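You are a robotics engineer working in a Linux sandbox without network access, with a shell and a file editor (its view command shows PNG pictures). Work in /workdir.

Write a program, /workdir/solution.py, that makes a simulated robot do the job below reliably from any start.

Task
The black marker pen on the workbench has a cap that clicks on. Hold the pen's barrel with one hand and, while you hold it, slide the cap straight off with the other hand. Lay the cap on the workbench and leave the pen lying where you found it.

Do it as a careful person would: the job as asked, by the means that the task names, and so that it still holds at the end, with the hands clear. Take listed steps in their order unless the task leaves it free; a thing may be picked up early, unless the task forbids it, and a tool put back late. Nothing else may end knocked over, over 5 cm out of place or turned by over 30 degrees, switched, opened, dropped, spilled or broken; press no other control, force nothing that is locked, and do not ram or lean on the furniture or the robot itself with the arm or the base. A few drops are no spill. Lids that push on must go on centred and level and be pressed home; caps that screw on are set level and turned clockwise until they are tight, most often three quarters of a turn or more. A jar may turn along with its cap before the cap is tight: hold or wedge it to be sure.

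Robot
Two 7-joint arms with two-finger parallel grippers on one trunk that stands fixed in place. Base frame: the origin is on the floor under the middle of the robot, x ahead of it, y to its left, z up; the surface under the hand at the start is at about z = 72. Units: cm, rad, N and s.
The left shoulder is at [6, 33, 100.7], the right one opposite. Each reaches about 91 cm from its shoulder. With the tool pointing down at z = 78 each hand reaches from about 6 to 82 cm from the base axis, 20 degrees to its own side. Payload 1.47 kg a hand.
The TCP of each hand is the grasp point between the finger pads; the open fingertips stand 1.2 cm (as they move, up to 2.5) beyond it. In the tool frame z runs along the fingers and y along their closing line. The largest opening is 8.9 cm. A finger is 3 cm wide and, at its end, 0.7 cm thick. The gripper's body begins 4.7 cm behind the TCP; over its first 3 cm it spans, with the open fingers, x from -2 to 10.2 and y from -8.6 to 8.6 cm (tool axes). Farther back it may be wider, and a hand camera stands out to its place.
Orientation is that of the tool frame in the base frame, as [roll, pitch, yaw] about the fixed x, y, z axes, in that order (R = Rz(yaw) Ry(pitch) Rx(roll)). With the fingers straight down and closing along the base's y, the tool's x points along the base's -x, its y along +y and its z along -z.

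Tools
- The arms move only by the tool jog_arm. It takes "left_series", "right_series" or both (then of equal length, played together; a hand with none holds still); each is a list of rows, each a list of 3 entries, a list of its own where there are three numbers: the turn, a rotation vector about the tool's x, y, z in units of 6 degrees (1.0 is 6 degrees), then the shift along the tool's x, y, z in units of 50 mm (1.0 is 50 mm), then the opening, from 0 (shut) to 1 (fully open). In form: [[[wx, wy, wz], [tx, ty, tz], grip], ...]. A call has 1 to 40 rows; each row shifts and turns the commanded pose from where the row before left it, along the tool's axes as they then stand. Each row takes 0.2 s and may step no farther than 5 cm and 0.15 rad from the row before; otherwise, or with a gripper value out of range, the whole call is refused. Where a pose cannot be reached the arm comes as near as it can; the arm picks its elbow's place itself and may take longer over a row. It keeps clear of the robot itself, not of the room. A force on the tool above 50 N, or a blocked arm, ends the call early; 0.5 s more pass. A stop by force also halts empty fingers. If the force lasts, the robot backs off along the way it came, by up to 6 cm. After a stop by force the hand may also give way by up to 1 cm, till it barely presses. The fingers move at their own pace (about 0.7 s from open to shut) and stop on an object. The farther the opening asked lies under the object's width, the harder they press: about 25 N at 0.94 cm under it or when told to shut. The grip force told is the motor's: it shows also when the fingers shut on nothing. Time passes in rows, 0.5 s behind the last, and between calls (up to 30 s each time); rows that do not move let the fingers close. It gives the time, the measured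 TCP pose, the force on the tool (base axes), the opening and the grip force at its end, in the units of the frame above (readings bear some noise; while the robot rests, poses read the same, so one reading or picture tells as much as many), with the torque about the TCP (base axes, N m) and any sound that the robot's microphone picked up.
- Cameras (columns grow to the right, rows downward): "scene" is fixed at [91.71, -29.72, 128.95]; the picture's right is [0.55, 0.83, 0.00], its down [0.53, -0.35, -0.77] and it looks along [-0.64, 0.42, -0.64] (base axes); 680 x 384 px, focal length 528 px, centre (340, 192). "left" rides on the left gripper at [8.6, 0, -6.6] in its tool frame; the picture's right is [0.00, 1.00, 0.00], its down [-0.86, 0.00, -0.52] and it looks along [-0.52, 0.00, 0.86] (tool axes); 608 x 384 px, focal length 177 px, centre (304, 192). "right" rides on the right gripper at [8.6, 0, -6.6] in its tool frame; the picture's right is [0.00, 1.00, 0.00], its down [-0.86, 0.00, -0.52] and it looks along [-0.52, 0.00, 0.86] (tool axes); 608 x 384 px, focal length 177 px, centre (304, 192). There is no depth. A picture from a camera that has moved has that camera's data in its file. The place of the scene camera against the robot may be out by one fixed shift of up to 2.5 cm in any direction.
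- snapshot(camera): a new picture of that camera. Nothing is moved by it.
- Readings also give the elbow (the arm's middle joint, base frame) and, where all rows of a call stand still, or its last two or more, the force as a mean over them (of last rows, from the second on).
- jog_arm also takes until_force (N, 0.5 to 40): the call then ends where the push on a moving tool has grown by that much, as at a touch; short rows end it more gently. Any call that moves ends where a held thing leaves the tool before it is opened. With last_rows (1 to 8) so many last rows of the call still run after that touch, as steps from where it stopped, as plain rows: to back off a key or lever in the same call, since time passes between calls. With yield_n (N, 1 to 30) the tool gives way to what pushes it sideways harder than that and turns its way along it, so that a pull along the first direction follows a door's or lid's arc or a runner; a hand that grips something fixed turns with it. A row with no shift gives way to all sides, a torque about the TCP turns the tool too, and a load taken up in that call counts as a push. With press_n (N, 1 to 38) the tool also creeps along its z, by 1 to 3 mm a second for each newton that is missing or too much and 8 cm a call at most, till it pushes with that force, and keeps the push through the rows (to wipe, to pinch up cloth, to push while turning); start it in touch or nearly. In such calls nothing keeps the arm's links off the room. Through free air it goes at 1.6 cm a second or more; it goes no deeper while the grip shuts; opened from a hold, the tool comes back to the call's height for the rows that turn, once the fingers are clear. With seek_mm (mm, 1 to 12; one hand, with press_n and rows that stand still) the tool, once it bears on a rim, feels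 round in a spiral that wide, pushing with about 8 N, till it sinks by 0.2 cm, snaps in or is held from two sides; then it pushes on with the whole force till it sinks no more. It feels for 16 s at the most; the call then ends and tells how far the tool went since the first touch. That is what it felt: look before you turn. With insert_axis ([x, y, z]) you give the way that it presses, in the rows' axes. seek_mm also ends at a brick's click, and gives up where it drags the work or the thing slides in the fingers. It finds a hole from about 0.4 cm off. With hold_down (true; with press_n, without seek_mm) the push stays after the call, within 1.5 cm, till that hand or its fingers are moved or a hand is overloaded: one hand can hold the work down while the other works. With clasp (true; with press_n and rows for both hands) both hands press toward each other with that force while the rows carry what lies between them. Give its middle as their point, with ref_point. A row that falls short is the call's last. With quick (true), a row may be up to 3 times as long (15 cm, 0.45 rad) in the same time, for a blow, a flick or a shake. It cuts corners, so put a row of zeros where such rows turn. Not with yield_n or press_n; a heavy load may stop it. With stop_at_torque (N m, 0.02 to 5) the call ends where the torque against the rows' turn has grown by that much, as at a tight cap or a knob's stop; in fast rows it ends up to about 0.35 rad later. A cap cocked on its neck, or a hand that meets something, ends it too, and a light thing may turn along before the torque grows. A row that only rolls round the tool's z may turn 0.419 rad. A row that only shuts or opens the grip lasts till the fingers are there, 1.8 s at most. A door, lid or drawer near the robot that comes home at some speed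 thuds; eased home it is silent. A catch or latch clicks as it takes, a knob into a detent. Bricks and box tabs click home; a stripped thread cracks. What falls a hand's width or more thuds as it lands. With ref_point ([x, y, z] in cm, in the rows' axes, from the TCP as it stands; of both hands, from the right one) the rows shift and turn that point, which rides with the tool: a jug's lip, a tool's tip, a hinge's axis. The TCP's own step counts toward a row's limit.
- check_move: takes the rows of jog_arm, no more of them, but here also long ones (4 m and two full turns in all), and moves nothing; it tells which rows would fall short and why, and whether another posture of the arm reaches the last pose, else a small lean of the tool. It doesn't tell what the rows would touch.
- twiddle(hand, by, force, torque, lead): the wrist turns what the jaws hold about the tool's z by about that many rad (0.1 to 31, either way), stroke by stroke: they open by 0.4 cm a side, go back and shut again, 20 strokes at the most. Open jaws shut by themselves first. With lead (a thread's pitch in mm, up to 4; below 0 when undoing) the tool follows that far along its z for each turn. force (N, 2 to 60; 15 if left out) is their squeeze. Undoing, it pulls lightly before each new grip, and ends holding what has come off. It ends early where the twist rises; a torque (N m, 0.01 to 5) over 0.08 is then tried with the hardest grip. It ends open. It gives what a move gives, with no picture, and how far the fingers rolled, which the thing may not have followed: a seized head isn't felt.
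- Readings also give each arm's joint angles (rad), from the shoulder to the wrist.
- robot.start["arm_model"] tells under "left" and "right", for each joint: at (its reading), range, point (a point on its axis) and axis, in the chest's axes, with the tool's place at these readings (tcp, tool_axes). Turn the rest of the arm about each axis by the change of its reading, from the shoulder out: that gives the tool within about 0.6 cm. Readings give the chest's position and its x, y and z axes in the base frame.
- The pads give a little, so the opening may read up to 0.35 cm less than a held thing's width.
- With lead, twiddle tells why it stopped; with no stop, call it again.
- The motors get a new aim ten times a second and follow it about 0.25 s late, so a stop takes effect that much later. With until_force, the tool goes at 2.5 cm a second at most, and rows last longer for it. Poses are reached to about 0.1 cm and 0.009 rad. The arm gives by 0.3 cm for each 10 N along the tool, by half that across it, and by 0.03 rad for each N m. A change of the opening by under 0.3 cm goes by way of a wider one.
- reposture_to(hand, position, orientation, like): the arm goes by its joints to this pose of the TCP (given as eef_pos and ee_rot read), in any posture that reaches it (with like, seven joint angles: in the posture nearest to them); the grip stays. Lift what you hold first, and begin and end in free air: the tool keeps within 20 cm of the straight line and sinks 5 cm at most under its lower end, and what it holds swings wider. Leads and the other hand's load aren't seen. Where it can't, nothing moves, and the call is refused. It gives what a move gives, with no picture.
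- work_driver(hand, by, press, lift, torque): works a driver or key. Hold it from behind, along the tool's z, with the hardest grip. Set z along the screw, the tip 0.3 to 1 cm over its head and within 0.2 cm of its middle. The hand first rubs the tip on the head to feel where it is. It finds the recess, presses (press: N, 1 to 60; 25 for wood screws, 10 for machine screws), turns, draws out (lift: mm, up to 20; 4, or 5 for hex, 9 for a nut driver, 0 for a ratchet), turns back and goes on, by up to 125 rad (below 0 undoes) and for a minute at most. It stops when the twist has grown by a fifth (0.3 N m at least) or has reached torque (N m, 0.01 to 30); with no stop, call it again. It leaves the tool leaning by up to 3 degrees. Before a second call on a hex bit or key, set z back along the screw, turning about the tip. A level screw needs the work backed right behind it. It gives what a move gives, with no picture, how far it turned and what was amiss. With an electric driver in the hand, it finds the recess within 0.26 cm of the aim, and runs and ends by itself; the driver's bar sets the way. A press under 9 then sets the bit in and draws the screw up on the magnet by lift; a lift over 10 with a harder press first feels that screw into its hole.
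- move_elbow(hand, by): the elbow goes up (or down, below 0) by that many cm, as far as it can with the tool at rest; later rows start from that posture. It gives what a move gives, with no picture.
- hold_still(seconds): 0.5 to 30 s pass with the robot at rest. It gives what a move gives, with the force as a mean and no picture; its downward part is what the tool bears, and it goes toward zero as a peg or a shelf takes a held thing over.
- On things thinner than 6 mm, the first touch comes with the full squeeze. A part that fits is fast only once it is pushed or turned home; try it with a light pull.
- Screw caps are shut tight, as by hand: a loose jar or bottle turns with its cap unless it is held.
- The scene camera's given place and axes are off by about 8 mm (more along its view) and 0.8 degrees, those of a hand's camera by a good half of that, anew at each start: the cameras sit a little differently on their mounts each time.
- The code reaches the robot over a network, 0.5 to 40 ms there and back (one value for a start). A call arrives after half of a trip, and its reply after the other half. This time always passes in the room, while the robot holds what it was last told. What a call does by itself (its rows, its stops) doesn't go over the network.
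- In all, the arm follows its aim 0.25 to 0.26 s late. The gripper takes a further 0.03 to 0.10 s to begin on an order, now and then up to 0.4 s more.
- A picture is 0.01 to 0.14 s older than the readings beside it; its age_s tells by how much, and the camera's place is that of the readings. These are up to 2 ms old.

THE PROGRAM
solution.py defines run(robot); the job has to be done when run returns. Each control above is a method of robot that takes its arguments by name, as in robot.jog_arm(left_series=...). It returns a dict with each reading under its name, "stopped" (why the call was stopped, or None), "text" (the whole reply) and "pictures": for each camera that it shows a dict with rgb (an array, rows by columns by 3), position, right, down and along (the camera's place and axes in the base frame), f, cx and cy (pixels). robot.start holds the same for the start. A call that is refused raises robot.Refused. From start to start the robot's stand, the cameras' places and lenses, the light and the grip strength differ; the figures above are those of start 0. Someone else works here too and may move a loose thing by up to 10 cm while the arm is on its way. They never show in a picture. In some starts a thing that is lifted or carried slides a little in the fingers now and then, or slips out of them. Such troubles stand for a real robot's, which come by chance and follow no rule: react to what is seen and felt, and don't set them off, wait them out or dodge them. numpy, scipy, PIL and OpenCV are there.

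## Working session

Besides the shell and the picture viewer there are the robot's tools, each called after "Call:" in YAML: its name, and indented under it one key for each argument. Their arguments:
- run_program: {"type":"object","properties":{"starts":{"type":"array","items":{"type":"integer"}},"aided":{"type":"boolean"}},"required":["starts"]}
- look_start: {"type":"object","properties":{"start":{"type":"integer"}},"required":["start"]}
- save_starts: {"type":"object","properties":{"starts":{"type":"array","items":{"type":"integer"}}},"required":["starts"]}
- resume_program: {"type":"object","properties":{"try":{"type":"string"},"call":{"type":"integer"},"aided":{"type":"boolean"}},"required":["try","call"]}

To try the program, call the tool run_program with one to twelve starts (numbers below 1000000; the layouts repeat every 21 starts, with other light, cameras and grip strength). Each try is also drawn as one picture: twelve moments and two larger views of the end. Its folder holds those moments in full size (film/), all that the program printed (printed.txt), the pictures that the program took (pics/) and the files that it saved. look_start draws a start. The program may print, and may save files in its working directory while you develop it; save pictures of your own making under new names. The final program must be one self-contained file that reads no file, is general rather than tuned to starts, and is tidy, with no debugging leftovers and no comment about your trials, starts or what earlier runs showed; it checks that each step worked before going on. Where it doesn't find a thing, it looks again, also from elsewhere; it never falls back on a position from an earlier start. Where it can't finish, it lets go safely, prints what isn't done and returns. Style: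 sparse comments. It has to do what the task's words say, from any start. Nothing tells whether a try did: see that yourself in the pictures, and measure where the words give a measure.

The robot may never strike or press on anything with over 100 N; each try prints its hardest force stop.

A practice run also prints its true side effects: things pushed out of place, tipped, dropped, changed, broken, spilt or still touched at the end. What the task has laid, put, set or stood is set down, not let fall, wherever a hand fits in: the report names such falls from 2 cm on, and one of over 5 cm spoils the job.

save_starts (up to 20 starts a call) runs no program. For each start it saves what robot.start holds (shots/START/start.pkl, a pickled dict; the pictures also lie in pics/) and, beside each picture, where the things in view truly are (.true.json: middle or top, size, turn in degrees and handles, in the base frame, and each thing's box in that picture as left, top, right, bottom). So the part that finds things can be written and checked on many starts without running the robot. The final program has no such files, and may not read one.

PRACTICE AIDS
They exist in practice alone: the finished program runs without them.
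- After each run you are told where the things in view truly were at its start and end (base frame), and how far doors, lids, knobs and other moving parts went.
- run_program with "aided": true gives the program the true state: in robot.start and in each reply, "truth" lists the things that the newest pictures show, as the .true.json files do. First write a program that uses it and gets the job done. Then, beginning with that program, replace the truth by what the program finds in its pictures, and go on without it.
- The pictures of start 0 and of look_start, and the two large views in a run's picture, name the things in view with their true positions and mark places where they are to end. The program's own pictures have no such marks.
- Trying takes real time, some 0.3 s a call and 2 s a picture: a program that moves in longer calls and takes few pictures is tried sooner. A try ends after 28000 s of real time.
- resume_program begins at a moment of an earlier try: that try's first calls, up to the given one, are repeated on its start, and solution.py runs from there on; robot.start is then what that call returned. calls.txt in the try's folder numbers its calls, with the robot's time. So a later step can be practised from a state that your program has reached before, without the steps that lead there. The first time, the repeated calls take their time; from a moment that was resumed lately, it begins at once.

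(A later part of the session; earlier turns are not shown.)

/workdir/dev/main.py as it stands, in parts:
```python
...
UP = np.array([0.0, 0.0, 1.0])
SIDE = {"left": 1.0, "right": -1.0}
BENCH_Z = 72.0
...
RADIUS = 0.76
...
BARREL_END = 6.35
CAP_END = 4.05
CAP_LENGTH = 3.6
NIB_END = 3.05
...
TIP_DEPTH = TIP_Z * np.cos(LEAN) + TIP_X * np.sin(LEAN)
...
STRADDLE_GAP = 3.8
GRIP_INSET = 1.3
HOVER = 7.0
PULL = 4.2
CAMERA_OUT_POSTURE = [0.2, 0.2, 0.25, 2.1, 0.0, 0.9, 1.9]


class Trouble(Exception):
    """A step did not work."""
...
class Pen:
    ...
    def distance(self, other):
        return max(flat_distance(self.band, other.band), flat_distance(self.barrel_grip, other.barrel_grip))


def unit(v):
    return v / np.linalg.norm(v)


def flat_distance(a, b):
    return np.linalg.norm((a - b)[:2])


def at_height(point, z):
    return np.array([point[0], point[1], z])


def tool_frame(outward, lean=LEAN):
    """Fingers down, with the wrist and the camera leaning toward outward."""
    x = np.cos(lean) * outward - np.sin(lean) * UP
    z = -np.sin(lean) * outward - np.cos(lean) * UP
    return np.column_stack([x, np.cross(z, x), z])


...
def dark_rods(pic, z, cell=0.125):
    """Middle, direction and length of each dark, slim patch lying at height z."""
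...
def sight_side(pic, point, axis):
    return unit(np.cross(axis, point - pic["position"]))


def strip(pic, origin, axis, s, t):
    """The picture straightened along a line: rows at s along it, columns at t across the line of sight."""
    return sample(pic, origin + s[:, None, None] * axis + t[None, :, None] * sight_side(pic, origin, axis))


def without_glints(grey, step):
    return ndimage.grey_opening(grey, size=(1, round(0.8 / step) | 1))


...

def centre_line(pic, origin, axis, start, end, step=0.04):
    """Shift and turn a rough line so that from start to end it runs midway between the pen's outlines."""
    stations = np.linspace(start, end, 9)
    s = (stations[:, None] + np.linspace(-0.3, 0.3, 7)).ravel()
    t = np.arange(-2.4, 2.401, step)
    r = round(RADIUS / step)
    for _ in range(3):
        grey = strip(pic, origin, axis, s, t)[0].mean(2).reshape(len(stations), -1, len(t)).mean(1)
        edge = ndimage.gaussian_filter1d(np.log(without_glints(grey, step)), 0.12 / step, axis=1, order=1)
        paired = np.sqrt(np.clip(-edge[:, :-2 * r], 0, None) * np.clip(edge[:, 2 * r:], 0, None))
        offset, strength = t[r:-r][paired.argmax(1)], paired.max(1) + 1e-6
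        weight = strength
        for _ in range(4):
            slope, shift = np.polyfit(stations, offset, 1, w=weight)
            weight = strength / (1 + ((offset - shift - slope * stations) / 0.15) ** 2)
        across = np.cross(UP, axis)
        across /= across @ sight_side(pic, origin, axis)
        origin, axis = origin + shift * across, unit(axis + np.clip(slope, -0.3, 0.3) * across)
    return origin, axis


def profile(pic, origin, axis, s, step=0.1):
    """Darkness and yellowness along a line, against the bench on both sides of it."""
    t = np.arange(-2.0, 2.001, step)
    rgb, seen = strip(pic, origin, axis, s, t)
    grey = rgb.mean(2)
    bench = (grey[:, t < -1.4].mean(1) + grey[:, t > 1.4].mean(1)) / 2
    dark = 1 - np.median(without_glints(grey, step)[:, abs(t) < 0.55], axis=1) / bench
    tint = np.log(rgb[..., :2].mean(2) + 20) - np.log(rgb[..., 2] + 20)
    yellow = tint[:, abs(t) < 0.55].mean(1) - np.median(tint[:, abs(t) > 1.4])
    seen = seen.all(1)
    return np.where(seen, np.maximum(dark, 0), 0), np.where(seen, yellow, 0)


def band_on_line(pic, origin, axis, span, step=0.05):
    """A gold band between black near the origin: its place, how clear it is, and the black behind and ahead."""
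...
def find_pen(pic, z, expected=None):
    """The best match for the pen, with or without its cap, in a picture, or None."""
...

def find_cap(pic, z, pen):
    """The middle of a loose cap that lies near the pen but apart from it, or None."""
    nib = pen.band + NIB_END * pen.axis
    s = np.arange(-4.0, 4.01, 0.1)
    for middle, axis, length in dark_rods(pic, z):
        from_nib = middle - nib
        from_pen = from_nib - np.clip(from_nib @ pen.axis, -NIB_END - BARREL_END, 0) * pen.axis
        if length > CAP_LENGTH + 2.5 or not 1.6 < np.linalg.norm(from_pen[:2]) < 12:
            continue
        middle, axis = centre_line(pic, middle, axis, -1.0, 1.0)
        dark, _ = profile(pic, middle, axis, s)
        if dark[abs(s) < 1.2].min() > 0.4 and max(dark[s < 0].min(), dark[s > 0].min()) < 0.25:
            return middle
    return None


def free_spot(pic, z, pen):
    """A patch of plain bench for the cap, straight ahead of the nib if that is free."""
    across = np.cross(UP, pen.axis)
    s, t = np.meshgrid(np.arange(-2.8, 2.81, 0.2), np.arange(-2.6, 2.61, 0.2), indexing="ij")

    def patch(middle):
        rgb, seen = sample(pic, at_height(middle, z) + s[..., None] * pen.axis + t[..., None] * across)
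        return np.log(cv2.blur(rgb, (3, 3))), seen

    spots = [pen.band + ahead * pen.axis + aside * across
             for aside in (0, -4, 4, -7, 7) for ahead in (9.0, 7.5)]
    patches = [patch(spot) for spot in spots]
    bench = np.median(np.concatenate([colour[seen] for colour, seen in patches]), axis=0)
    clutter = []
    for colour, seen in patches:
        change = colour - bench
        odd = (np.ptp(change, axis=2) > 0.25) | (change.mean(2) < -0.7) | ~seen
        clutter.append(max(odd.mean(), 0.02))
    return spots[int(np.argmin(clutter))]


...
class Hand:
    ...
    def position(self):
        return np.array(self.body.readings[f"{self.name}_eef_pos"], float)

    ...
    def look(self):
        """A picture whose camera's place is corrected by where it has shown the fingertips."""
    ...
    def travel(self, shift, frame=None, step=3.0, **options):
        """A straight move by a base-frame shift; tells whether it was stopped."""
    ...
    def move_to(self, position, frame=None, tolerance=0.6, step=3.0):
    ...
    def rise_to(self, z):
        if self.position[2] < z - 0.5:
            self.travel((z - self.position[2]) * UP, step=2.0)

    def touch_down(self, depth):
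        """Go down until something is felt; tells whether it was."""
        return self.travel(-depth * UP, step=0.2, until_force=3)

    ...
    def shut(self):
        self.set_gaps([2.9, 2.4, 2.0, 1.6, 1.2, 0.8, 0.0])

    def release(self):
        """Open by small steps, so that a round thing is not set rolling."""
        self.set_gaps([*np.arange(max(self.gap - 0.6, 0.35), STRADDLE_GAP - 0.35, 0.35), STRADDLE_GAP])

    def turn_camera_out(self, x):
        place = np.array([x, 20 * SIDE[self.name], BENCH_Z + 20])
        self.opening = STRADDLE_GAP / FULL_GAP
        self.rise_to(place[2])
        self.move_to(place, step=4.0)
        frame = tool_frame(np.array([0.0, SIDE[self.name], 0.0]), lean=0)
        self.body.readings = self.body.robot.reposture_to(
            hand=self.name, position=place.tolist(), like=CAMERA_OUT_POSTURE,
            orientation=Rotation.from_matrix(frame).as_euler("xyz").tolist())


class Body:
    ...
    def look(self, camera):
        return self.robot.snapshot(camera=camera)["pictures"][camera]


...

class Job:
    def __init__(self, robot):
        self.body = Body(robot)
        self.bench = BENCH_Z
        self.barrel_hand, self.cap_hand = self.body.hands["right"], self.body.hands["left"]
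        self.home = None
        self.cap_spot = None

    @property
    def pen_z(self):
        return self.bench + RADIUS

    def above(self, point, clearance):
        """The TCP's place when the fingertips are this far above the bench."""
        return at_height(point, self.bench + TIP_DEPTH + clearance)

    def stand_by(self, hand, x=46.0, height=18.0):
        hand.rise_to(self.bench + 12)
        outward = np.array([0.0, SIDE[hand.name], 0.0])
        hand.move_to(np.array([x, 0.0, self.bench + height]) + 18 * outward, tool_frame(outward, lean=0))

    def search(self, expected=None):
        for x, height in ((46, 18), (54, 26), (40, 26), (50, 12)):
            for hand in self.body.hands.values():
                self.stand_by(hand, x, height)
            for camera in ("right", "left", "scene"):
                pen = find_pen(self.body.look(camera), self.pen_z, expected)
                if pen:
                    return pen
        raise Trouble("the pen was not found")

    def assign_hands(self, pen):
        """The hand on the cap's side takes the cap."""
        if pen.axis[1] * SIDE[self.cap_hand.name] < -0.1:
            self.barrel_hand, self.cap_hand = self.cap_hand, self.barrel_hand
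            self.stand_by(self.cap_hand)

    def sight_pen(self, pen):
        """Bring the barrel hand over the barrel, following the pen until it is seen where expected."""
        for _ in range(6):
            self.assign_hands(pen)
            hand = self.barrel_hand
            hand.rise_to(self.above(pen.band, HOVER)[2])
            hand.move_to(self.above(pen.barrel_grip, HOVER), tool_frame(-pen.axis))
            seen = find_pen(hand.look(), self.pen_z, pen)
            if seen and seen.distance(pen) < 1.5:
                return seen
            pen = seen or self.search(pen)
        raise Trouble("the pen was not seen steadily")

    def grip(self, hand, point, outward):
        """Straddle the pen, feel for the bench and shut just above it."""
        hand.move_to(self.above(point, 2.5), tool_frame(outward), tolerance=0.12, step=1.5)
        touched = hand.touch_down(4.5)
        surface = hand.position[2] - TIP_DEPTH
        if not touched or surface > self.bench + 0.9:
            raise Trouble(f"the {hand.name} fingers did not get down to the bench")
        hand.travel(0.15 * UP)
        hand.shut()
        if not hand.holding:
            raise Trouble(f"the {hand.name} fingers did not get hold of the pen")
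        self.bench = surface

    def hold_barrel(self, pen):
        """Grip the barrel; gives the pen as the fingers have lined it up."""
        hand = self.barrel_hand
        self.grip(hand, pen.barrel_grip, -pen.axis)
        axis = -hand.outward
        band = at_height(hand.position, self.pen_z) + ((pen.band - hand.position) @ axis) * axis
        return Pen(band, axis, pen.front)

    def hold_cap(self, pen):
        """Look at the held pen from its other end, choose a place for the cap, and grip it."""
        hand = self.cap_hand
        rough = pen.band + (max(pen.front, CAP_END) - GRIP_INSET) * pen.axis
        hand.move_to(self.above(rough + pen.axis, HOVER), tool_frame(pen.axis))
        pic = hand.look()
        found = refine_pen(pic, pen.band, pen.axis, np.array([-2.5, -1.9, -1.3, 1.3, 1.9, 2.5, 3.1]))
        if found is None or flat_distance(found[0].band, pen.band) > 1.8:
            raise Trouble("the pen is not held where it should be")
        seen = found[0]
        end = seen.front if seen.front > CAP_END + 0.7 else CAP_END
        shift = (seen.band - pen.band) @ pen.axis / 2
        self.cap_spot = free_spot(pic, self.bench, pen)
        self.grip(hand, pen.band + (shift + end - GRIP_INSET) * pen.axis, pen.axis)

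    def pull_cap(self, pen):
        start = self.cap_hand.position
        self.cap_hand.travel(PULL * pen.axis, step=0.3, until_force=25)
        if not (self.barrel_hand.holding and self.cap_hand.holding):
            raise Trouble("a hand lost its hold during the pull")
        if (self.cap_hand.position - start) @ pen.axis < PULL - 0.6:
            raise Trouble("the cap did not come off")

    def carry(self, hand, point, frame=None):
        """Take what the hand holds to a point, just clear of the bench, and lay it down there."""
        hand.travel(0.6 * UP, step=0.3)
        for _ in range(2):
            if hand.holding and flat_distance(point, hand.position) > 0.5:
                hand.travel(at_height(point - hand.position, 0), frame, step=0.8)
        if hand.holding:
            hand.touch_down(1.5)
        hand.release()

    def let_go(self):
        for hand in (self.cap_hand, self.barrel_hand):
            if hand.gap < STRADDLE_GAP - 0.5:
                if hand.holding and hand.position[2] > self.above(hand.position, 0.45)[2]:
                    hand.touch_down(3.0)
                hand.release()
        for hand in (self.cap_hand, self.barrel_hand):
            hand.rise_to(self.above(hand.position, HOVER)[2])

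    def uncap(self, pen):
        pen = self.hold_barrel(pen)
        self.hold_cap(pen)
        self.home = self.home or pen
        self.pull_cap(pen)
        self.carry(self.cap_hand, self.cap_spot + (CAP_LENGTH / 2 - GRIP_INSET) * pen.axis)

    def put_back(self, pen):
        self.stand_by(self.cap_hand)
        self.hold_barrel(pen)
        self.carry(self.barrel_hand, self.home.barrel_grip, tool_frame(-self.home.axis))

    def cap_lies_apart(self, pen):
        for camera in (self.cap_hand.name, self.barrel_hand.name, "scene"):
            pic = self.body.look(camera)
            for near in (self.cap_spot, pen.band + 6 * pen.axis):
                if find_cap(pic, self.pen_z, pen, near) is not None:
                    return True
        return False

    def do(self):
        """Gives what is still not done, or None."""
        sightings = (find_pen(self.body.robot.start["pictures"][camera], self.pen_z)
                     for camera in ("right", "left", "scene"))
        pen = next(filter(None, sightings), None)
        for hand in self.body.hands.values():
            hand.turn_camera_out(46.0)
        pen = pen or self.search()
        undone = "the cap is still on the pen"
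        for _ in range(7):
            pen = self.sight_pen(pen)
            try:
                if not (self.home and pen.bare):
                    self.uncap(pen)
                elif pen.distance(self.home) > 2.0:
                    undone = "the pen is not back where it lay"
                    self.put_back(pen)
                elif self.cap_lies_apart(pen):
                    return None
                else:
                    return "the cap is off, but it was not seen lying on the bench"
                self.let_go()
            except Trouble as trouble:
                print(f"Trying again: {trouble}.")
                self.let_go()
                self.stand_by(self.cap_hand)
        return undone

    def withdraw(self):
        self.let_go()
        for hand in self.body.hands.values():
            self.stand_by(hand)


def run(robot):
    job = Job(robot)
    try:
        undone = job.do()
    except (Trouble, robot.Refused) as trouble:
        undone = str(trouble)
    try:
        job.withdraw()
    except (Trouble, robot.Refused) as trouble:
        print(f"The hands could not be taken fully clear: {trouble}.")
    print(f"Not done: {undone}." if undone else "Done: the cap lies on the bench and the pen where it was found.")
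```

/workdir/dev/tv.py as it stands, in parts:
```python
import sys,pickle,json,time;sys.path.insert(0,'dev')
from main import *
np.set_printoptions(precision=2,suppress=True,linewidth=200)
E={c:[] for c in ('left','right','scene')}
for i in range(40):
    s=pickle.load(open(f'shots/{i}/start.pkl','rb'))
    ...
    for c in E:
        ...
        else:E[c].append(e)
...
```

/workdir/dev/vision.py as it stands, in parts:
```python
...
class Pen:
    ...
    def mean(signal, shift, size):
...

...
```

View /workdir/dev/t.png

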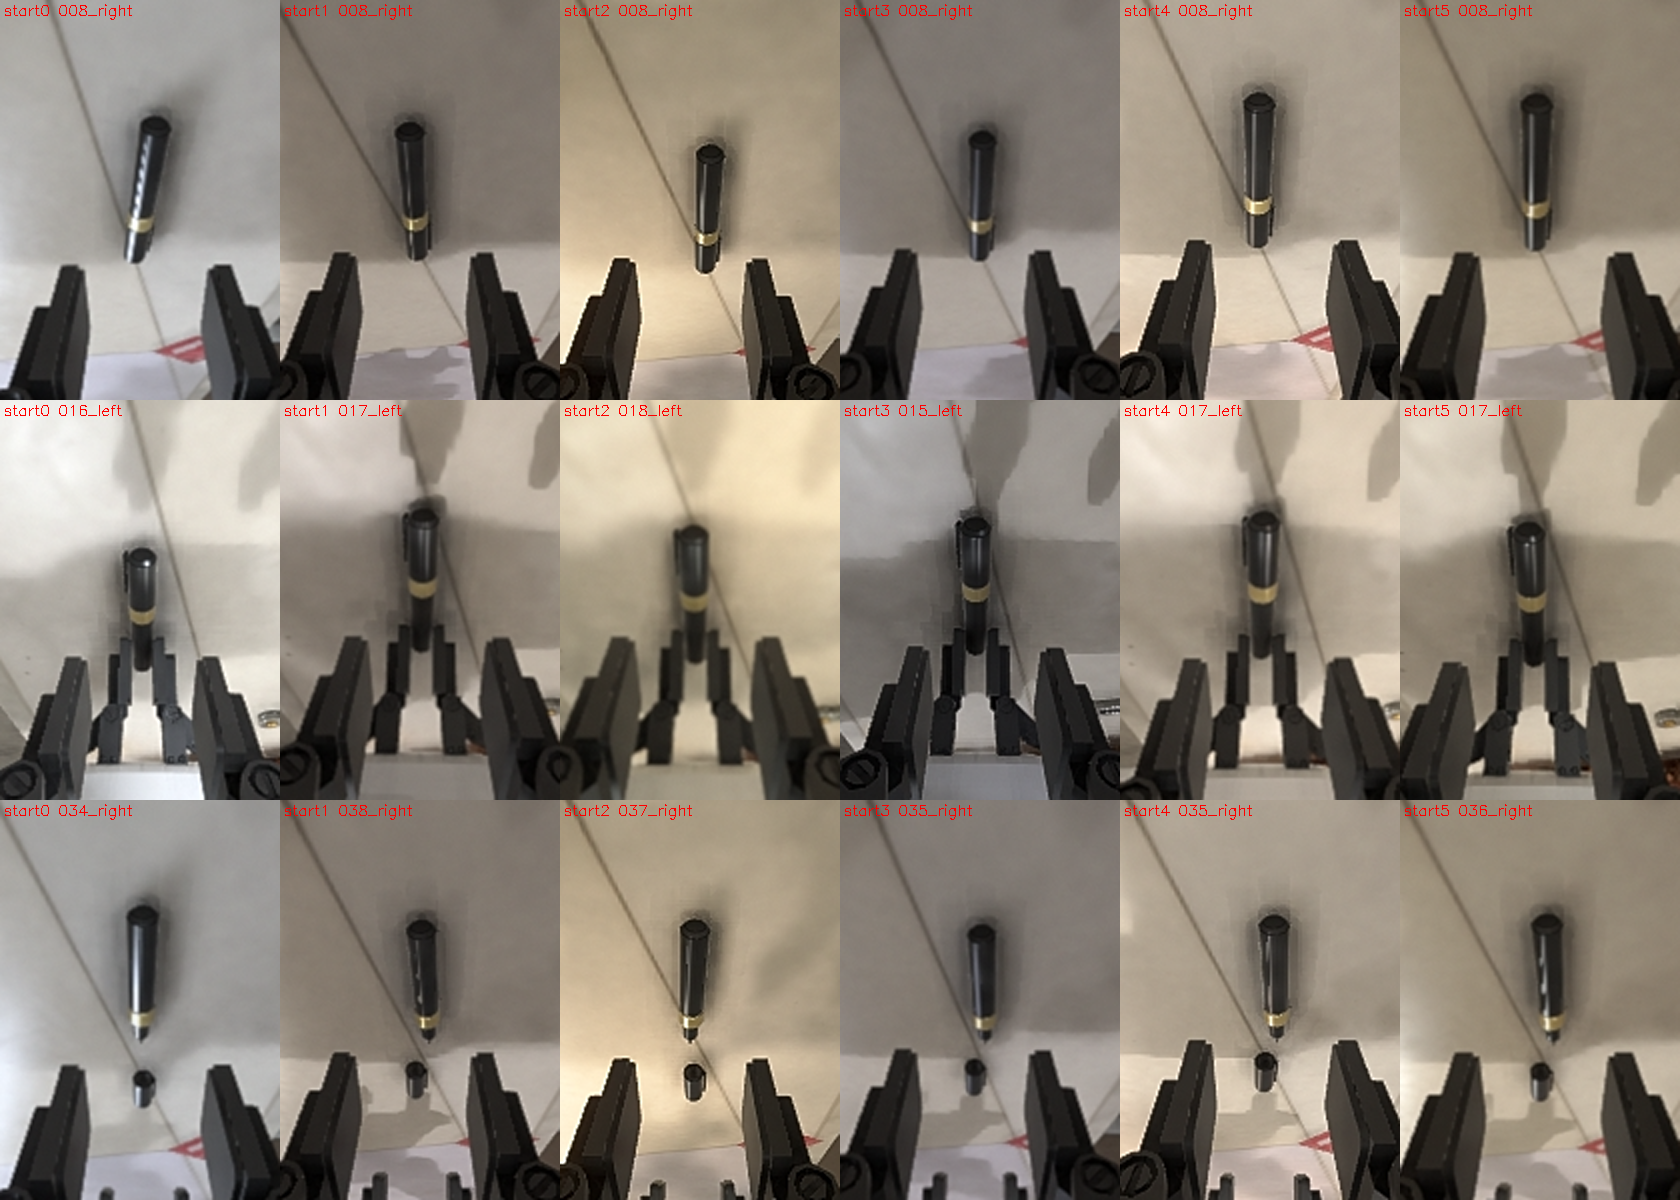

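```bash
cd /workdir; cat > dev/te.py <<'E'
import sys,glob,json,re;sys.path.insert(0,'dev')
from main import *
np.set_printoptions(precision=2,suppress=True,linewidth=250)
def load(f):
    j=json.load(open(f[:-4]+'.json'));p={k:(np.array(v) if isinstance(v,list) else v) for k,v in j.items()};p['rgb']=cv2.imread(f)[:,:,::-1];return p
p=load('runs/005_start3/pics/035_right.png')
tr=[eval(l.split('TRUTH')[1]) for l in open('runs/005_start3/printed.txt') if 'TRUTH' in l]
band=np.array(tr[2]['pen'][0])+[0,1.65,0];print(tr[2])
t=np.arange(-1.6,1.61,0.1)
g=strip(p,band,np.array([0,1.,0]),np.linspace(-5.45,-.9,9),t)[0].mean(2)
print(g.astype(int))
E
python dev/te.py
```

```text
{'pen': ([60.0, 1.8, 72.7], 3.0), 'cap': ([60.3, 11.3, 72.7], 1.0)}
[[ 99  93  87  85  86  80  56  55  77  82  60  41  37  35  32  30  30  35  53  69  69  70  78  84  89  93  96  99 102 106 108 112 116]
 [ 97  91  85  82  83  81  61  54  82  95  65  41  36  34  33  31  32  35  54  74  70  68  73  81  85  90  94  96  98 101 106 112 115]
 [ 97  91  86  82  81  81  67  55  81 103  77  47  37  33  32  31  32  34  48  71  74  70  71  78  81  88  91  94  98 100 101 107 114]
 [ 97  92  87  82  81  82  73  61  78 104  89  59  44  38  36  34  34  37  46  63  72  71  70  76  83  88  91  94  96  99 101 104 110]
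 [ 95  90  84  81  82  86  83  74  79  99  97  70  52  42  39  37  37  39  45  60  75  73  73  74  81  88  90  93  95  98 101 105 111]
 [ 94  88  84  82  82  84  86  71  68  92 100  70  41  35  35  34  34  34  40  57  75  73  73  73  79  83  88  91  95  97 101 105 110]
 [ 93  89  87  82  82  84  86  69  60  85 104  78  42  29  30  30  30  31  36  52  70  76  74  74  76  82  87  90  93  96 100 102 107]
 [ 91  90  86  82  82  84  84  68  60  80 105  88  49  29  31  31  31  33  37  49  67  77  76  76  78  83  87  91  94  98 101 105 110]
 [ 81  89  90  87  84  85  85  74  69  83 104 101  59  33  33  32  33  33  37  47  64  80  77  77  83  85  88  91  95  99 105 110 114]]
```

```bash
cd /workdir; python - <<'E'
import re
s=open('dev/main.py').read()
a=s.index('def centre_line'); b=s.index('def profile')
s=s[:a]+'''def centre_line(pic, origin, axis, start, end, step=0.04):
    """Shift and turn a rough line so that from start to end it runs midway between the pen's outlines."""
    s, t = np.linspace(start, end, 30), np.arange(-2.2, 2.201, step)
    r = round(0.92 * RADIUS / step)
    first, last = np.indices((len(t) - 2 * r,) * 2).reshape(2, -1)
    lines = np.rint(np.linspace(first, last, len(s))).astype(int)
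    for _ in range(2):
        grey = without_glints(strip(pic, origin, axis, s, t)[0].mean(2), step)
        edge = ndimage.gaussian_filter1d(np.log(grey + 20), 0.1 / step, axis=1, order=1)
        outlines = edge[:, 2 * r:] - edge[:, :-2 * r]
        best = np.take_along_axis(outlines, lines, axis=1).sum(0).argmax()
        across = np.cross(UP, axis)
        across /= across @ sight_side(pic, origin, axis)
        tail = origin + start * axis + t[r + first[best]] * across
        axis = unit(origin + end * axis + t[r + last[best]] * across - tail)
        origin = tail - start * axis
    return origin, axis


'''+s[b:]
open('dev/main.py','w').write(s)
E
python dev/td.py; time python dev/tv.py
```

```text
start0/pics/008_right.png [ 0.06 -0.    0.  ] [0.02 1.   0.  ] (array([ 0.04, -0.67,  0.  ]), array([0.84, 6.42, 4.14]))
start0/pics/034_right.png [ 0.02 -0.    0.  ] [0.03 1.   0.  ] (array([ 0.01, -0.45,  0.  ]), array([0.51, 6.45, 1.91]))
start0/pics/040_right.png [-0.55  0.    0.  ] [0. 1. 0.] (array([-0.55,  0.37,  0.  ]), array([0.7 , 5.98, 1.06]))
start1/pics/008_right.png [-0.21 -0.    0.  ] [-0.01  1.    0.  ] (array([-0.2 , -0.86,  0.  ]), array([1.11, 5.79, 3.96]))
start1/pics/038_right.png [-0.06 -0.    0.  ] [-0.02  1.    0.  ] (array([-0.04, -0.67,  0.  ]), array([1.01, 6.1 , 1.77]))
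start2/pics/008_right.png [ 0.1 -0.   0. ] [0.03 1.   0.  ] (array([ 0.09, -0.56,  0.  ]), array([1.06, 5.78, 4.02]))
start2/pics/037_right.png [ 0.2  -0.02  0.  ] [0.09 1.   0.  ] (array([ 0.16, -0.43,  0.  ]), array([0.88, 5.95, 1.82]))
start3/pics/008_right.png [ 0.28 -0.01  0.  ] [0.04 1.   0.  ] (array([ 0.24, -0.8 ,  0.  ]), array([0.81, 6.09, 4.01]))
start3/pics/035_right.png [ 0.05 -0.    0.  ] [-0.04  1.    0.  ] (array([ 0.07, -0.68,  0.  ]), array([0.74, 5.86, 2.2 ]))
start4/pics/008_right.png [-0.12  0.    0.  ] [0. 1. 0.] (array([-0.12, -0.58,  0.  ]), array([1.08, 6.14, 4.14]))
start4/pics/035_right.png [-0.09 -0.    0.  ] [-0.01  1.    0.  ] (array([-0.08, -0.46,  0.  ]), array([0.87, 6.15, 1.77]))
start5/pics/008_right.png [-0.06 -0.    0.  ] [0.02 1.   0.  ] (array([-0.08, -0.86,  0.  ]), array([1.07, 6.35, 3.99]))
start5/pics/036_right.png [-0.18 -0.    0.  ] [-0.02  1.    0.  ] (array([-0.16, -0.67,  0.  ]), array([0.72, 6.55, 1.82]))
3 scene [-0.51 -0.59  0.51  3.1 ]
26 scene [-3.12  1.92  0.08  1.77]
34 left NONE
37 left NONE
left 38 [-0.02  0.13  0.98  4.24] [0.43 0.42 0.69 0.17]
right 40 [-0.04 -0.26  1.39  4.06] [0.38 0.5  0.82 0.08]
scene 38 [-0.92  0.15  0.97  4.22] [1.08 1.24 0.68 0.12]
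real	0m22.384s
user	0m22.068s
sys	0m0.640s
```

```bash
cd /workdir; python - <<'E'
s=open('dev/main.py').read()
a=s.index('def find_cap'); b=s.index('def free_spot')
s=s[:a]+'''def find_cap(pic, z, pen):
    """The middle of a loose cap that lies near the pen but apart from it, or None."""
    nib = pen.band + NIB_END * pen.axis
    s, t = np.arange(-3.2, 3.21, 0.1), np.arange(-2.1, 2.11, 0.1)
    core = (abs(s)[:, None] < 1.2) & (abs(t) < 0.55)
    rim = (abs(s)[:, None] > 2.8) | (abs(t) > 1.7)
    for middle, axis, length in dark_rods(pic, z):
        from_nib = middle - nib
        from_pen = from_nib - np.clip(from_nib @ pen.axis, -NIB_END - BARREL_END, 0) * pen.axis
        if length > CAP_LENGTH + 2.5 or not 1.6 < np.linalg.norm(from_pen[:2]) < 14:
            continue
        rgb, seen = strip(pic, middle, axis, s, t)
        grey = rgb.mean(2)
        if seen.all() and np.median(grey[core]) < 0.65 * np.percentile(grey[rim], 4):
            return middle
    return None


'''+s[b:]
a=s.index('class Job'); b=s.index('def run(robot)')
s=s[:a]+'''class Job:
    def __init__(self, robot):
        self.body = Body(robot)
        self.bench = BENCH_Z
        self.barrel_hand, self.cap_hand = self.body.hands["right"], self.body.hands["left"]
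        self.home = None
        self.cap_spot = None

    @property
    def pen_z(self):
        return self.bench + RADIUS

    def above(self, point, clearance):
        """The TCP's place when the leaning fingertips are this far above the bench."""
        return at_height(point, self.bench + TIP_DEPTH + clearance)

    def stand_by(self, hand, x=STAND_BY_X, aside=20.0, height=18.0):
        hand.rise_to(self.bench + 9)
        outward = np.array([0.0, SIDE[hand.name], 0.0])
        hand.move_to(np.array([x, 0.0, self.bench + height]) + aside * outward, tool_frame(outward, lean=0))

    def look_down(self, point, axis):
        """A picture from above a point, taken by the barrel hand while the other one gives it room."""
        place = at_height(point + 5.0 * axis, self.bench + 13)
        self.stand_by(self.cap_hand, aside=max(20.0, place[1] * SIDE[self.cap_hand.name] + 17))
        self.barrel_hand.rise_to(self.bench + 9)
        self.barrel_hand.move_to(place, tool_frame(-axis, lean=0))
        return self.barrel_hand.look()

    def views(self):
        """Pictures of the bench from one place after another."""
        for x, aside, height in ((46, 20, 18), (48, 12, 24), (40, 12, 26), (48, 22, 12)):
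            for hand in (self.barrel_hand, self.cap_hand):
                self.stand_by(hand, x, aside, height)
            yield from (hand.look() for hand in (self.barrel_hand, self.cap_hand))
            yield self.body.look("scene")

    def search(self, expected=None):
        for pic in self.views():
            pen = find_pen(pic, self.pen_z, expected)
            if pen:
                return pen
        raise Trouble("the pen was not found")

    def sight_pen(self, pen):
        """Look down on the pen, following it until it is seen where expected."""
        for _ in range(6):
            if pen.axis[1] * SIDE[self.cap_hand.name] < -0.1:
                self.barrel_hand, self.cap_hand = self.cap_hand, self.barrel_hand
            pic = self.look_down(pen.band, pen.axis)
            seen = find_pen(pic, self.pen_z, pen)
            if seen and seen.distance(pen) < 3.0:
                return seen, pic
            pen = seen or self.search(pen)
        raise Trouble("the pen was not seen steadily")

    def grip(self, hand, point, outward):
        """Straddle the pen, feel for the bench and shut just above it."""
        hand.move_to(self.above(point, 2.5), tool_frame(outward), tolerance=0.18, step=1.5)
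        touched = hand.touch_down(4.5)
        surface = hand.position[2] - TIP_DEPTH
        if not touched or surface > self.bench + 0.9:
            raise Trouble(f"the {hand.name} fingers did not get down to the bench")
        hand.travel(0.15 * UP)
        hand.shut()
        if not hand.holding:
            raise Trouble(f"the {hand.name} fingers did not get hold of the pen")
        self.bench = surface

    def hold_barrel(self, pen):
        """Grip the barrel; gives the pen as the fingers have lined it up."""
        hand = self.barrel_hand
        hand.move_to(self.above(pen.barrel_grip, 4.0), tool_frame(-pen.axis))
        seen = find_pen(hand.look(), self.pen_z, pen)
        if seen and seen.distance(pen) > 1.6:
            raise Trouble("the pen has been moved")
        self.grip(hand, pen.barrel_grip, -pen.axis)
        axis = -hand.outward
        band = at_height(hand.position, self.pen_z) + ((pen.band - hand.position) @ axis) * axis
        return Pen(band, axis, pen.front)

    def hold_cap(self, pen):
        """Look at the held pen from its other end, choose a place for the cap, and grip it."""
        hand = self.cap_hand
        end = pen.front if pen.front > CAP_END + 0.8 else CAP_END
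        point = pen.band + (end - GRIP_INSET) * pen.axis
        hand.move_to(self.above(point + 2 * pen.axis, HOVER), tool_frame(pen.axis))
        pic = hand.look()
        found = band_on_line(pic, *centre_line(pic, pen.band, pen.axis, -1.5, 3.0), 4.0)
        shift = (found[0] - pen.band) @ pen.axis if found else 0.0
        if abs(shift) > 1.8:
            raise Trouble("the pen is not held by the end of its barrel")
        self.cap_spot = free_spot(pic, self.bench, pen)
        self.grip(hand, point + shift / 2 * pen.axis, pen.axis)

    def pull_cap(self, pen):
        start = self.cap_hand.position
        self.cap_hand.travel(PULL * pen.axis, step=0.3, until_force=25)
        if not (self.barrel_hand.holding and self.cap_hand.holding):
            raise Trouble("a hand lost its hold during the pull")
        if (self.cap_hand.position - start) @ pen.axis < PULL - 0.6:
            raise Trouble("the cap did not come off")

    def carry(self, hand, point, frame=None):
        """Take what the hand holds to a point, just clear of the bench, and lay it down there."""
        hand.travel(0.6 * UP, step=0.3)
        for _ in range(2):
            if hand.holding and flat_distance(point, hand.position) > 0.5:
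                hand.travel(at_height(point - hand.position, 0), frame, step=0.8)
        if hand.holding:
            hand.touch_down(1.5)
        hand.release()

    def let_go(self):
        for hand in (self.cap_hand, self.barrel_hand):
            if hand.gap < STRADDLE_GAP - 0.5:
                if hand.holding and hand.position[2] > self.above(hand.position, 0.45)[2]:
                    hand.touch_down(3.0)
                hand.release()
        for hand in (self.cap_hand, self.barrel_hand):
            hand.rise_to(self.above(hand.position, HOVER)[2])

    def uncap(self, pen):
        pen = self.hold_barrel(pen)
        self.hold_cap(pen)
        self.home = self.home or pen
        self.pull_cap(pen)
        self.carry(self.cap_hand, self.cap_spot + (CAP_LENGTH / 2 - GRIP_INSET) * pen.axis)

    def put_back(self, pen):
        self.hold_barrel(pen)
        self.carry(self.barrel_hand, self.home.barrel_grip, tool_frame(-self.home.axis))

    def cap_lies_apart(self, pen, pic):
        def pictures():
            yield pic
            yield self.look_down(self.cap_spot, pen.axis)
            yield from self.views()

        return any(find_cap(view, self.pen_z, pen) is not None for view in pictures())

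    def do(self):
        """Gives what is still not done, or None."""
        sightings = (find_pen(self.body.robot.start["pictures"][camera], self.pen_z)
                     for camera in ("right", "left", "scene"))
        pen = next(filter(None, sightings), None)
        for hand in self.body.hands.values():
            hand.turn_camera_out()
        pen = pen or self.search()
        undone = "the cap is still on the pen"
        for _ in range(8):
            pen, pic = self.sight_pen(pen)
            try:
                if not (self.home and pen.bare):
                    self.uncap(pen)
                elif pen.distance(self.home) > 2.0:
                    undone = "the pen is not back where it lay"
                    self.put_back(pen)
                elif self.cap_lies_apart(pen, pic):
                    return None
                else:
                    return "the cap is off, but it was not seen lying on the bench"
            except Trouble as trouble:
                print(f"Trying again: {trouble}.")
            self.let_go()
        return undone

    def withdraw(self):
        self.let_go()
        for hand in (self.barrel_hand, self.cap_hand):
            self.stand_by(hand)


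'''+s[b:]
s=s.replace('''    def turn_camera_out(self, x):
        place = np.array([x, 20''','''    def turn_camera_out(self):
        place = np.array([STAND_BY_X, 20''')
s=s.replace('PULL = 4.2\n','PULL = 4.2\nSTAND_BY_X = 46.0\n')
open('dev/main.py','w').write(s)
E
cat > dev/wrap.py <<'E'


# ---- practice wrapper ----
import json as _json
np.set_printoptions(precision=2, suppress=True, linewidth=200)
_truth = {}
_log = open("log.txt", "w")
def _p(*a): print(*a, file=_log, flush=True)
def _note(r):
    for t in r.get("truth") or []:
        if "marker" in t["name"]: _truth[t["name"][7:]] = (t["centre"], t["yaw"])
class _Spy:
    def __init__(s, r): s._r = r; s.start = r.start; s.Refused = r.Refused; _note(r.start)
    def __getattr__(s, n):
        f = getattr(s._r, n)
        def g(**k):
            r = f(**k); _note(r)
            if n == "snapshot": _p("  snap", k["camera"], "TRUTH", _truth)
            elif "left_eef_pos" in r:
                h = k.get("hand") or ("left" if "left_series" in k else "right")
                heard = [l for l in r["text"].split("\n") if "heard" in l]
                _p(" ", r["clock"], n[:3], h, len(k.get(h + "_series", [])), r[h + "_eef_pos"], r[h + "_ee_rot"], "gap", r["left_finger_gap"], r["right_finger_gap"], "F", r.get(h + "_mean force") or r[h + "_wrist_force"], (r["stopped"] or "")[:90], *heard)
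            return r
        return g
def _logged(name):
    f = globals()[name]
    def g(*a, **k):
        r = f(*a, **k); _p(name, r); return r
    globals()[name] = g
for _n in ("find_pen", "find_cap", "free_spot"): _logged(_n)
_run = run
def run(robot):
    _run(_Spy(robot))
E
cat dev/main.py dev/wrap.py > solution.py; python -c "import ast;ast.parse(open('solution.py').read())"
```

```text
(no output)
```

Call:
run_program:
  starts: [6,8,9,10,11,12]
  aided: true

```text
start 6: the program ran to its end; ended at 61 s after 32 calls; force stops 0; side effects: none; picture: runs/006_start6/film.png
truly, at the start (base frame, cm): marker pen middle [50.1, 1.7, 72.8], turned 0.0 degrees; rouge packet middle [42.3, 27.2, 72.3], turned -128.0 degrees; brass vase middle [71.4, 3.7, 85.6], turned 10.0 degrees; marker cap middle [50.1, 5.6, 72.8], turned 0.0 degrees; brass dividers middle [70.1, -11.1, 72.4], turned 14.0 degrees; dividers leg middle [66.9, -12.4, 72.4], turned to 0.0 degrees (shut 0.0, open 70.0); small card box middle [70.8, -5.7, 72.8], turned -22.0 degrees; card box tray middle [72.3, -6.3, 72.6], slid to 1.7 (shut 0.0, open 3.2); brass vase middle [86.8, 1.1, 85.6], turned -40.0 degrees; centre punch middle [75.6, -6.7, 72.3], turned -136.0 degrees; denim rag middle [92.0, 15.6, 72.2], its own corners [[83.4, 21.7, 72.1], [84.4, 7.4, 72.1], [99.9, 10.6, 72.1], [98.4, 22.8, 72.3]], 100% lying open
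truly, at the end (base frame, cm): marker pen middle [50.2, 1.7, 72.7], turned 0.0 degrees; marker cap middle [50.2, 12.1, 72.7], turned -1.0 degrees; rouge packet middle [42.3, 27.2, 72.3], turned -128.0 degrees; dividers leg middle [66.9, -12.4, 72.4], turned to 0.0 degrees (shut 0.0, open 70.0); brass dividers middle [70.1, -11.1, 72.4], turned 14.0 degrees; brass vase middle [71.4, 3.7, 85.6], turned 10.0 degrees; small card box middle [70.8, -5.7, 72.8], turned -22.0 degrees; card box tray middle [72.3, -6.3, 72.6], slid to 1.7 (shut 0.0, open 3.2); centre punch middle [75.6, -6.7, 72.3], turned -136.0 degrees; tweezers arm middle [80.5, -15.1, 72.4], turned to -0.0 degrees (shut 0.0, open 6.0); steel tweezers middle [81.0, -14.5, 72.4], turned -16.0 degrees; fringed seat cushion middle [69.2, -49.3, 74.7]
truly, parts that move: dividers leg turns from 0 (shut) to 70 (open) degrees: 0 at the start, 0 to 0 on the way, 0 at the end; card box tray slides from 0 (shut) to 32 (open) mm: 17 at the start, 17 to 17 on the way, 17 at the end; tweezers arm turns from 0 (shut) to 6 (open) degrees: -0 at the start, -0 to -0 on the way, -0 at the end
Done: the cap lies on the bench and the pen where it was found.

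start 8: the program ran to its end; ended at 62 s after 33 calls; force stops 0; side effects: none; picture: runs/006_start8/film.png
truly, at the start (base frame, cm): marker pen middle [50.1, 1.7, 72.8], turned 0.0 degrees; rouge packet middle [42.3, 27.2, 72.3], turned -128.0 degrees; dividers leg middle [66.9, -12.4, 72.4], turned to 0.0 degrees (shut 0.0, open 70.0); brass dividers middle [70.1, -11.1, 72.4], turned 14.0 degrees; marker cap middle [50.1, 5.6, 72.8], turned 0.0 degrees; brass vase middle [71.4, 3.7, 85.6], turned 10.0 degrees; small card box middle [70.8, -5.7, 72.8], turned -22.0 degrees; card box tray middle [72.3, -6.3, 72.6], slid to 1.7 (shut 0.0, open 3.2); fringed seat cushion middle [69.2, -49.3, 74.7]; tweezers arm middle [80.5, -15.1, 72.4], turned to -0.0 degrees (shut 0.0, open 6.0); steel tweezers middle [81.0, -14.5, 72.4], turned -16.0 degrees
truly, at the end (base frame, cm): marker pen middle [50.1, 1.7, 72.7], turned 0.0 degrees; marker cap middle [49.9, 12.4, 72.7], turned -1.0 degrees; rouge packet middle [42.3, 27.2, 72.3], turned -128.0 degrees; dividers leg middle [66.9, -12.4, 72.4], turned to 0.0 degrees (shut 0.0, open 70.0); brass dividers middle [70.1, -11.1, 72.4], turned 14.0 degrees; brass vase middle [71.4, 3.7, 85.6], turned 10.0 degrees; small card box middle [70.8, -5.7, 72.8], turned -22.0 degrees; card box tray middle [72.3, -6.3, 72.6], slid to 1.7 (shut 0.0, open 3.2); centre punch middle [75.6, -6.7, 72.3], turned -136.0 degrees; tweezers arm middle [80.5, -15.1, 72.4], turned to -0.0 degrees (shut 0.0, open 6.0); steel tweezers middle [81.0, -14.5, 72.4], turned -16.0 degrees; fringed seat cushion middle [69.2, -49.3, 74.7]
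truly, parts that move: dividers leg turns from 0 (shut) to 70 (open) degrees: 0 at the start, 0 to 0 on the way, 0 at the end; card box tray slides from 0 (shut) to 32 (open) mm: 17 at the start, 17 to 17 on the way, 17 at the end; tweezers arm turns from 0 (shut) to 6 (open) degrees: -0 at the start, -0 to -0 on the way, -0 at the end
Done: the cap lies on the bench and the pen where it was found.

start 9: the program ran to its end; ended at 61 s after 32 calls; force stops 0; side effects: none; picture: runs/006_start9/film.png
truly, at the start (base frame, cm): marker pen middle [55.1, 1.7, 72.8], turned 0.0 degrees; rouge packet middle [47.3, 27.2, 72.3], turned -128.0 degrees; marker cap middle [55.1, 5.6, 72.8], turned 0.0 degrees; brass vase middle [76.4, 3.7, 85.6], turned 10.0 degrees; dividers leg middle [71.9, -12.4, 72.4], turned to 0.0 degrees (shut 0.0, open 70.0); brass dividers middle [75.1, -11.1, 72.4], turned 14.0 degrees; small card box middle [75.8, -5.7, 72.8], turned -22.0 degrees; card box tray middle [77.3, -6.3, 72.6], slid to 1.7 (shut 0.0, open 3.2)
truly, at the end (base frame, cm): marker pen middle [55.4, 1.7, 72.7], turned 1.0 degrees; rouge packet middle [47.3, 27.2, 72.3], turned -128.0 degrees; marker cap middle [55.8, 12.1, 72.7], turned -3.0 degrees; dividers leg middle [71.9, -12.4, 72.4], turned to 0.0 degrees (shut 0.0, open 70.0); brass dividers middle [75.1, -11.1, 72.4], turned 14.0 degrees; brass vase middle [76.4, 3.7, 85.6], turned 10.0 degrees; small card box middle [75.8, -5.7, 72.8], turned -22.0 degrees; card box tray middle [77.3, -6.3, 72.6], slid to 1.7 (shut 0.0, open 3.2); centre punch middle [80.6, -6.7, 72.3], turned -136.0 degrees; fringed seat cushion middle [74.2, -49.3, 74.7]; tweezers arm middle [85.5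, -15.1, 72.4], turned to -0.0 degrees (shut 0.0, open 6.0); steel tweezers middle [86.0, -14.5, 72.4], turned -16.0 degrees
truly, parts that move: dividers leg turns from 0 (shut) to 70 (open) degrees: 0 at the start, 0 to 0 on the way, 0 at the end; card box tray slides from 0 (shut) to 32 (open) mm: 17 at the start, 17 to 17 on the way, 17 at the end; tweezers arm turns from 0 (shut) to 6 (open) degrees: -0 at the start, -0 to -0 on the way, -0 at the end
Done: the cap lies on the bench and the pen where it was found.

start 10: the program ran to its end; ended at 66 s after 34 calls; force stops 0; side effects: none; picture: runs/006_start10/film.png
truly, at the start (base frame, cm): marker pen middle [55.1, 1.7, 72.8], turned 0.0 degrees; rouge packet middle [47.3, 27.2, 72.3], turned -128.0 degrees; marker cap middle [55.1, 5.6, 72.8], turned 0.0 degrees; dividers leg middle [71.9, -12.4, 72.4], turned to 0.0 degrees (shut 0.0, open 70.0); brass dividers middle [75.1, -11.1, 72.4], turned 14.0 degrees; brass vase middle [76.4, 3.7, 85.6], turned 10.0 degrees; small card box middle [75.8, -5.7, 72.8], turned -22.0 degrees; card box tray middle [77.3, -6.3, 72.6], slid to 1.7 (shut 0.0, open 3.2); tweezers arm middle [85.5, -15.1, 72.4], turned to -0.0 degrees (shut 0.0, open 6.0); steel tweezers middle [86.0, -14.5, 72.4], turned -16.0 degrees; fringed seat cushion middle [74.2, -49.3, 74.7]
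truly, at the end (base frame, cm): marker pen middle [55.0, 1.7, 72.7], turned 0.0 degrees; rouge packet middle [47.3, 27.2, 72.3], turned -128.0 degrees; marker cap middle [55.3, 12.4, 72.7], turned -1.0 degrees; dividers leg middle [71.9, -12.4, 72.4], turned to 0.0 degrees (shut 0.0, open 70.0); brass dividers middle [75.1, -11.1, 72.4], turned 14.0 degrees; brass vase middle [76.4, 3.7, 85.6], turned 10.0 degrees; small card box middle [75.8, -5.7, 72.8], turned -22.0 degrees; card box tray middle [77.3, -6.3, 72.6], slid to 1.7 (shut 0.0, open 3.2); centre punch middle [80.6, -6.7, 72.3], turned -136.0 degrees; fringed seat cushion middle [74.2, -49.3, 74.7]; tweezers arm middle [85.5, -15.1, 72.4], turned to -0.0 degrees (shut 0.0, open 6.0); steel tweezers middle [86.0, -14.5, 72.4], turned -16.0 degrees
truly, parts that move: dividers leg turns from 0 (shut) to 70 (open) degrees: 0 at the start, 0 to 0 on the way, 0 at the end; card box tray slides from 0 (shut) to 32 (open) mm: 17 at the start, 17 to 17 on the way, 17 at the end; tweezers arm turns from 0 (shut) to 6 (open) degrees: -0 at the start, -0 to -0 on the way, -0 at the end
Done: the cap lies on the bench and the pen where it was found.

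start 11: the program ran to its end; ended at 64 s after 32 calls; force stops 0; side effects: none; picture: runs/006_start11/film.png
truly, at the start (base frame, cm): marker pen middle [55.1, 1.7, 72.8], turned 0.0 degrees; rouge packet middle [47.3, 27.2, 72.3], turned -128.0 degrees; marker cap middle [55.1, 5.6, 72.8], turned 0.0 degrees; brass vase middle [76.4, 3.7, 85.6], turned 10.0 degrees; dividers leg middle [71.9, -12.4, 72.4], turned to 0.0 degrees (shut 0.0, open 70.0); brass dividers middle [75.1, -11.1, 72.4], turned 14.0 degrees
truly, at the end (base frame, cm): marker pen middle [55.1, 1.7, 72.7], turned 1.0 degrees; rouge packet middle [47.3, 27.2, 72.3], turned -128.0 degrees; marker cap middle [55.1, 12.1, 72.7], turned -1.0 degrees; dividers leg middle [71.9, -12.4, 72.4], turned to 0.0 degrees (shut 0.0, open 70.0); brass dividers middle [75.1, -11.1, 72.4], turned 14.0 degrees; brass vase middle [76.4, 3.7, 85.6], turned 10.0 degrees; small card box middle [75.8, -5.7, 72.8], turned -22.0 degrees; card box tray middle [77.3, -6.3, 72.6], slid to 1.7 (shut 0.0, open 3.2); centre punch middle [80.6, -6.7, 72.3], turned -136.0 degrees; fringed seat cushion middle [74.2, -49.3, 74.7]; tweezers arm middle [85.5, -15.1, 72.4], turned to -0.0 degrees (shut 0.0, open 6.0); steel tweezers middle [86.0, -14.5, 72.4], turned -16.0 degrees
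truly, parts that move: dividers leg turns from 0 (shut) to 70 (open) degrees: 0 at the start, 0 to 0 on the way, 0 at the end; card box tray slides from 0 (shut) to 32 (open) mm: 17 at the start, 17 to 17 on the way, 17 at the end; tweezers arm turns from 0 (shut) to 6 (open) degrees: -0 at the start, -0 to -0 on the way, -0 at the end
Done: the cap lies on the bench and the pen where it was found.

start 12: the program ran to its end; ended at 62 s after 33 calls; force stops 0; side effects: none; picture: runs/006_start12/film.png
truly, at the start (base frame, cm): marker pen middle [55.1, 1.7, 72.8], turned 0.0 degrees; rouge packet middle [47.3, 27.2, 72.3], turned -128.0 degrees; marker cap middle [55.1, 5.6, 72.8], turned 0.0 degrees; dividers leg middle [71.9, -12.4, 72.4], turned to 0.0 degrees (shut 0.0, open 70.0); brass dividers middle [75.1, -11.1, 72.4], turned 14.0 degrees; brass vase middle [76.4, 3.7, 85.6], turned 10.0 degrees; small card box middle [75.8, -5.7, 72.8], turned -22.0 degrees; card box tray middle [77.3, -6.3, 72.6], slid to 1.7 (shut 0.0, open 3.2); tweezers arm middle [85.5, -15.1, 72.4], turned to -0.0 degrees (shut 0.0, open 6.0); steel tweezers middle [86.0, -14.5, 72.4], turned -16.0 degrees; fringed seat cushion middle [74.2, -49.3, 74.7]
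truly, at the end (base frame, cm): marker pen middle [54.8, 1.7, 72.7], turned -1.0 degrees; rouge packet middle [47.3, 27.2, 72.3], turned -128.0 degrees; marker cap middle [55.2, 12.1, 72.7], turned -1.0 degrees; dividers leg middle [71.9, -12.4, 72.4], turned to 0.0 degrees (shut 0.0, open 70.0); brass dividers middle [75.1, -11.1, 72.4], turned 14.0 degrees; brass vase middle [76.4, 3.7, 85.6], turned 10.0 degrees; small card box middle [75.8, -5.7, 72.8], turned -22.0 degrees; card box tray middle [77.3, -6.3, 72.6], slid to 1.7 (shut 0.0, open 3.2); centre punch middle [80.6, -6.7, 72.3], turned -136.0 degrees; fringed seat cushion middle [74.2, -49.3, 74.7]; tweezers arm middle [85.5, -15.1, 72.4], turned to -0.0 degrees (shut 0.0, open 6.0); steel tweezers middle [86.0, -14.5, 72.4], turned -16.0 degrees
truly, parts that move: dividers leg turns from 0 (shut) to 70 (open) degrees: 0 at the start, 0 to 0 on the way, 0 at the end; card box tray slides from 0 (shut) to 32 (open) mm: 17 at the start, 17 to 17 on the way, 17 at the end; tweezers arm turns from 0 (shut) to 6 (open) degrees: -0 at the start, -0 to -0 on the way, -0 at the end
Done: the cap lies on the bench and the pen where it was found.
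```

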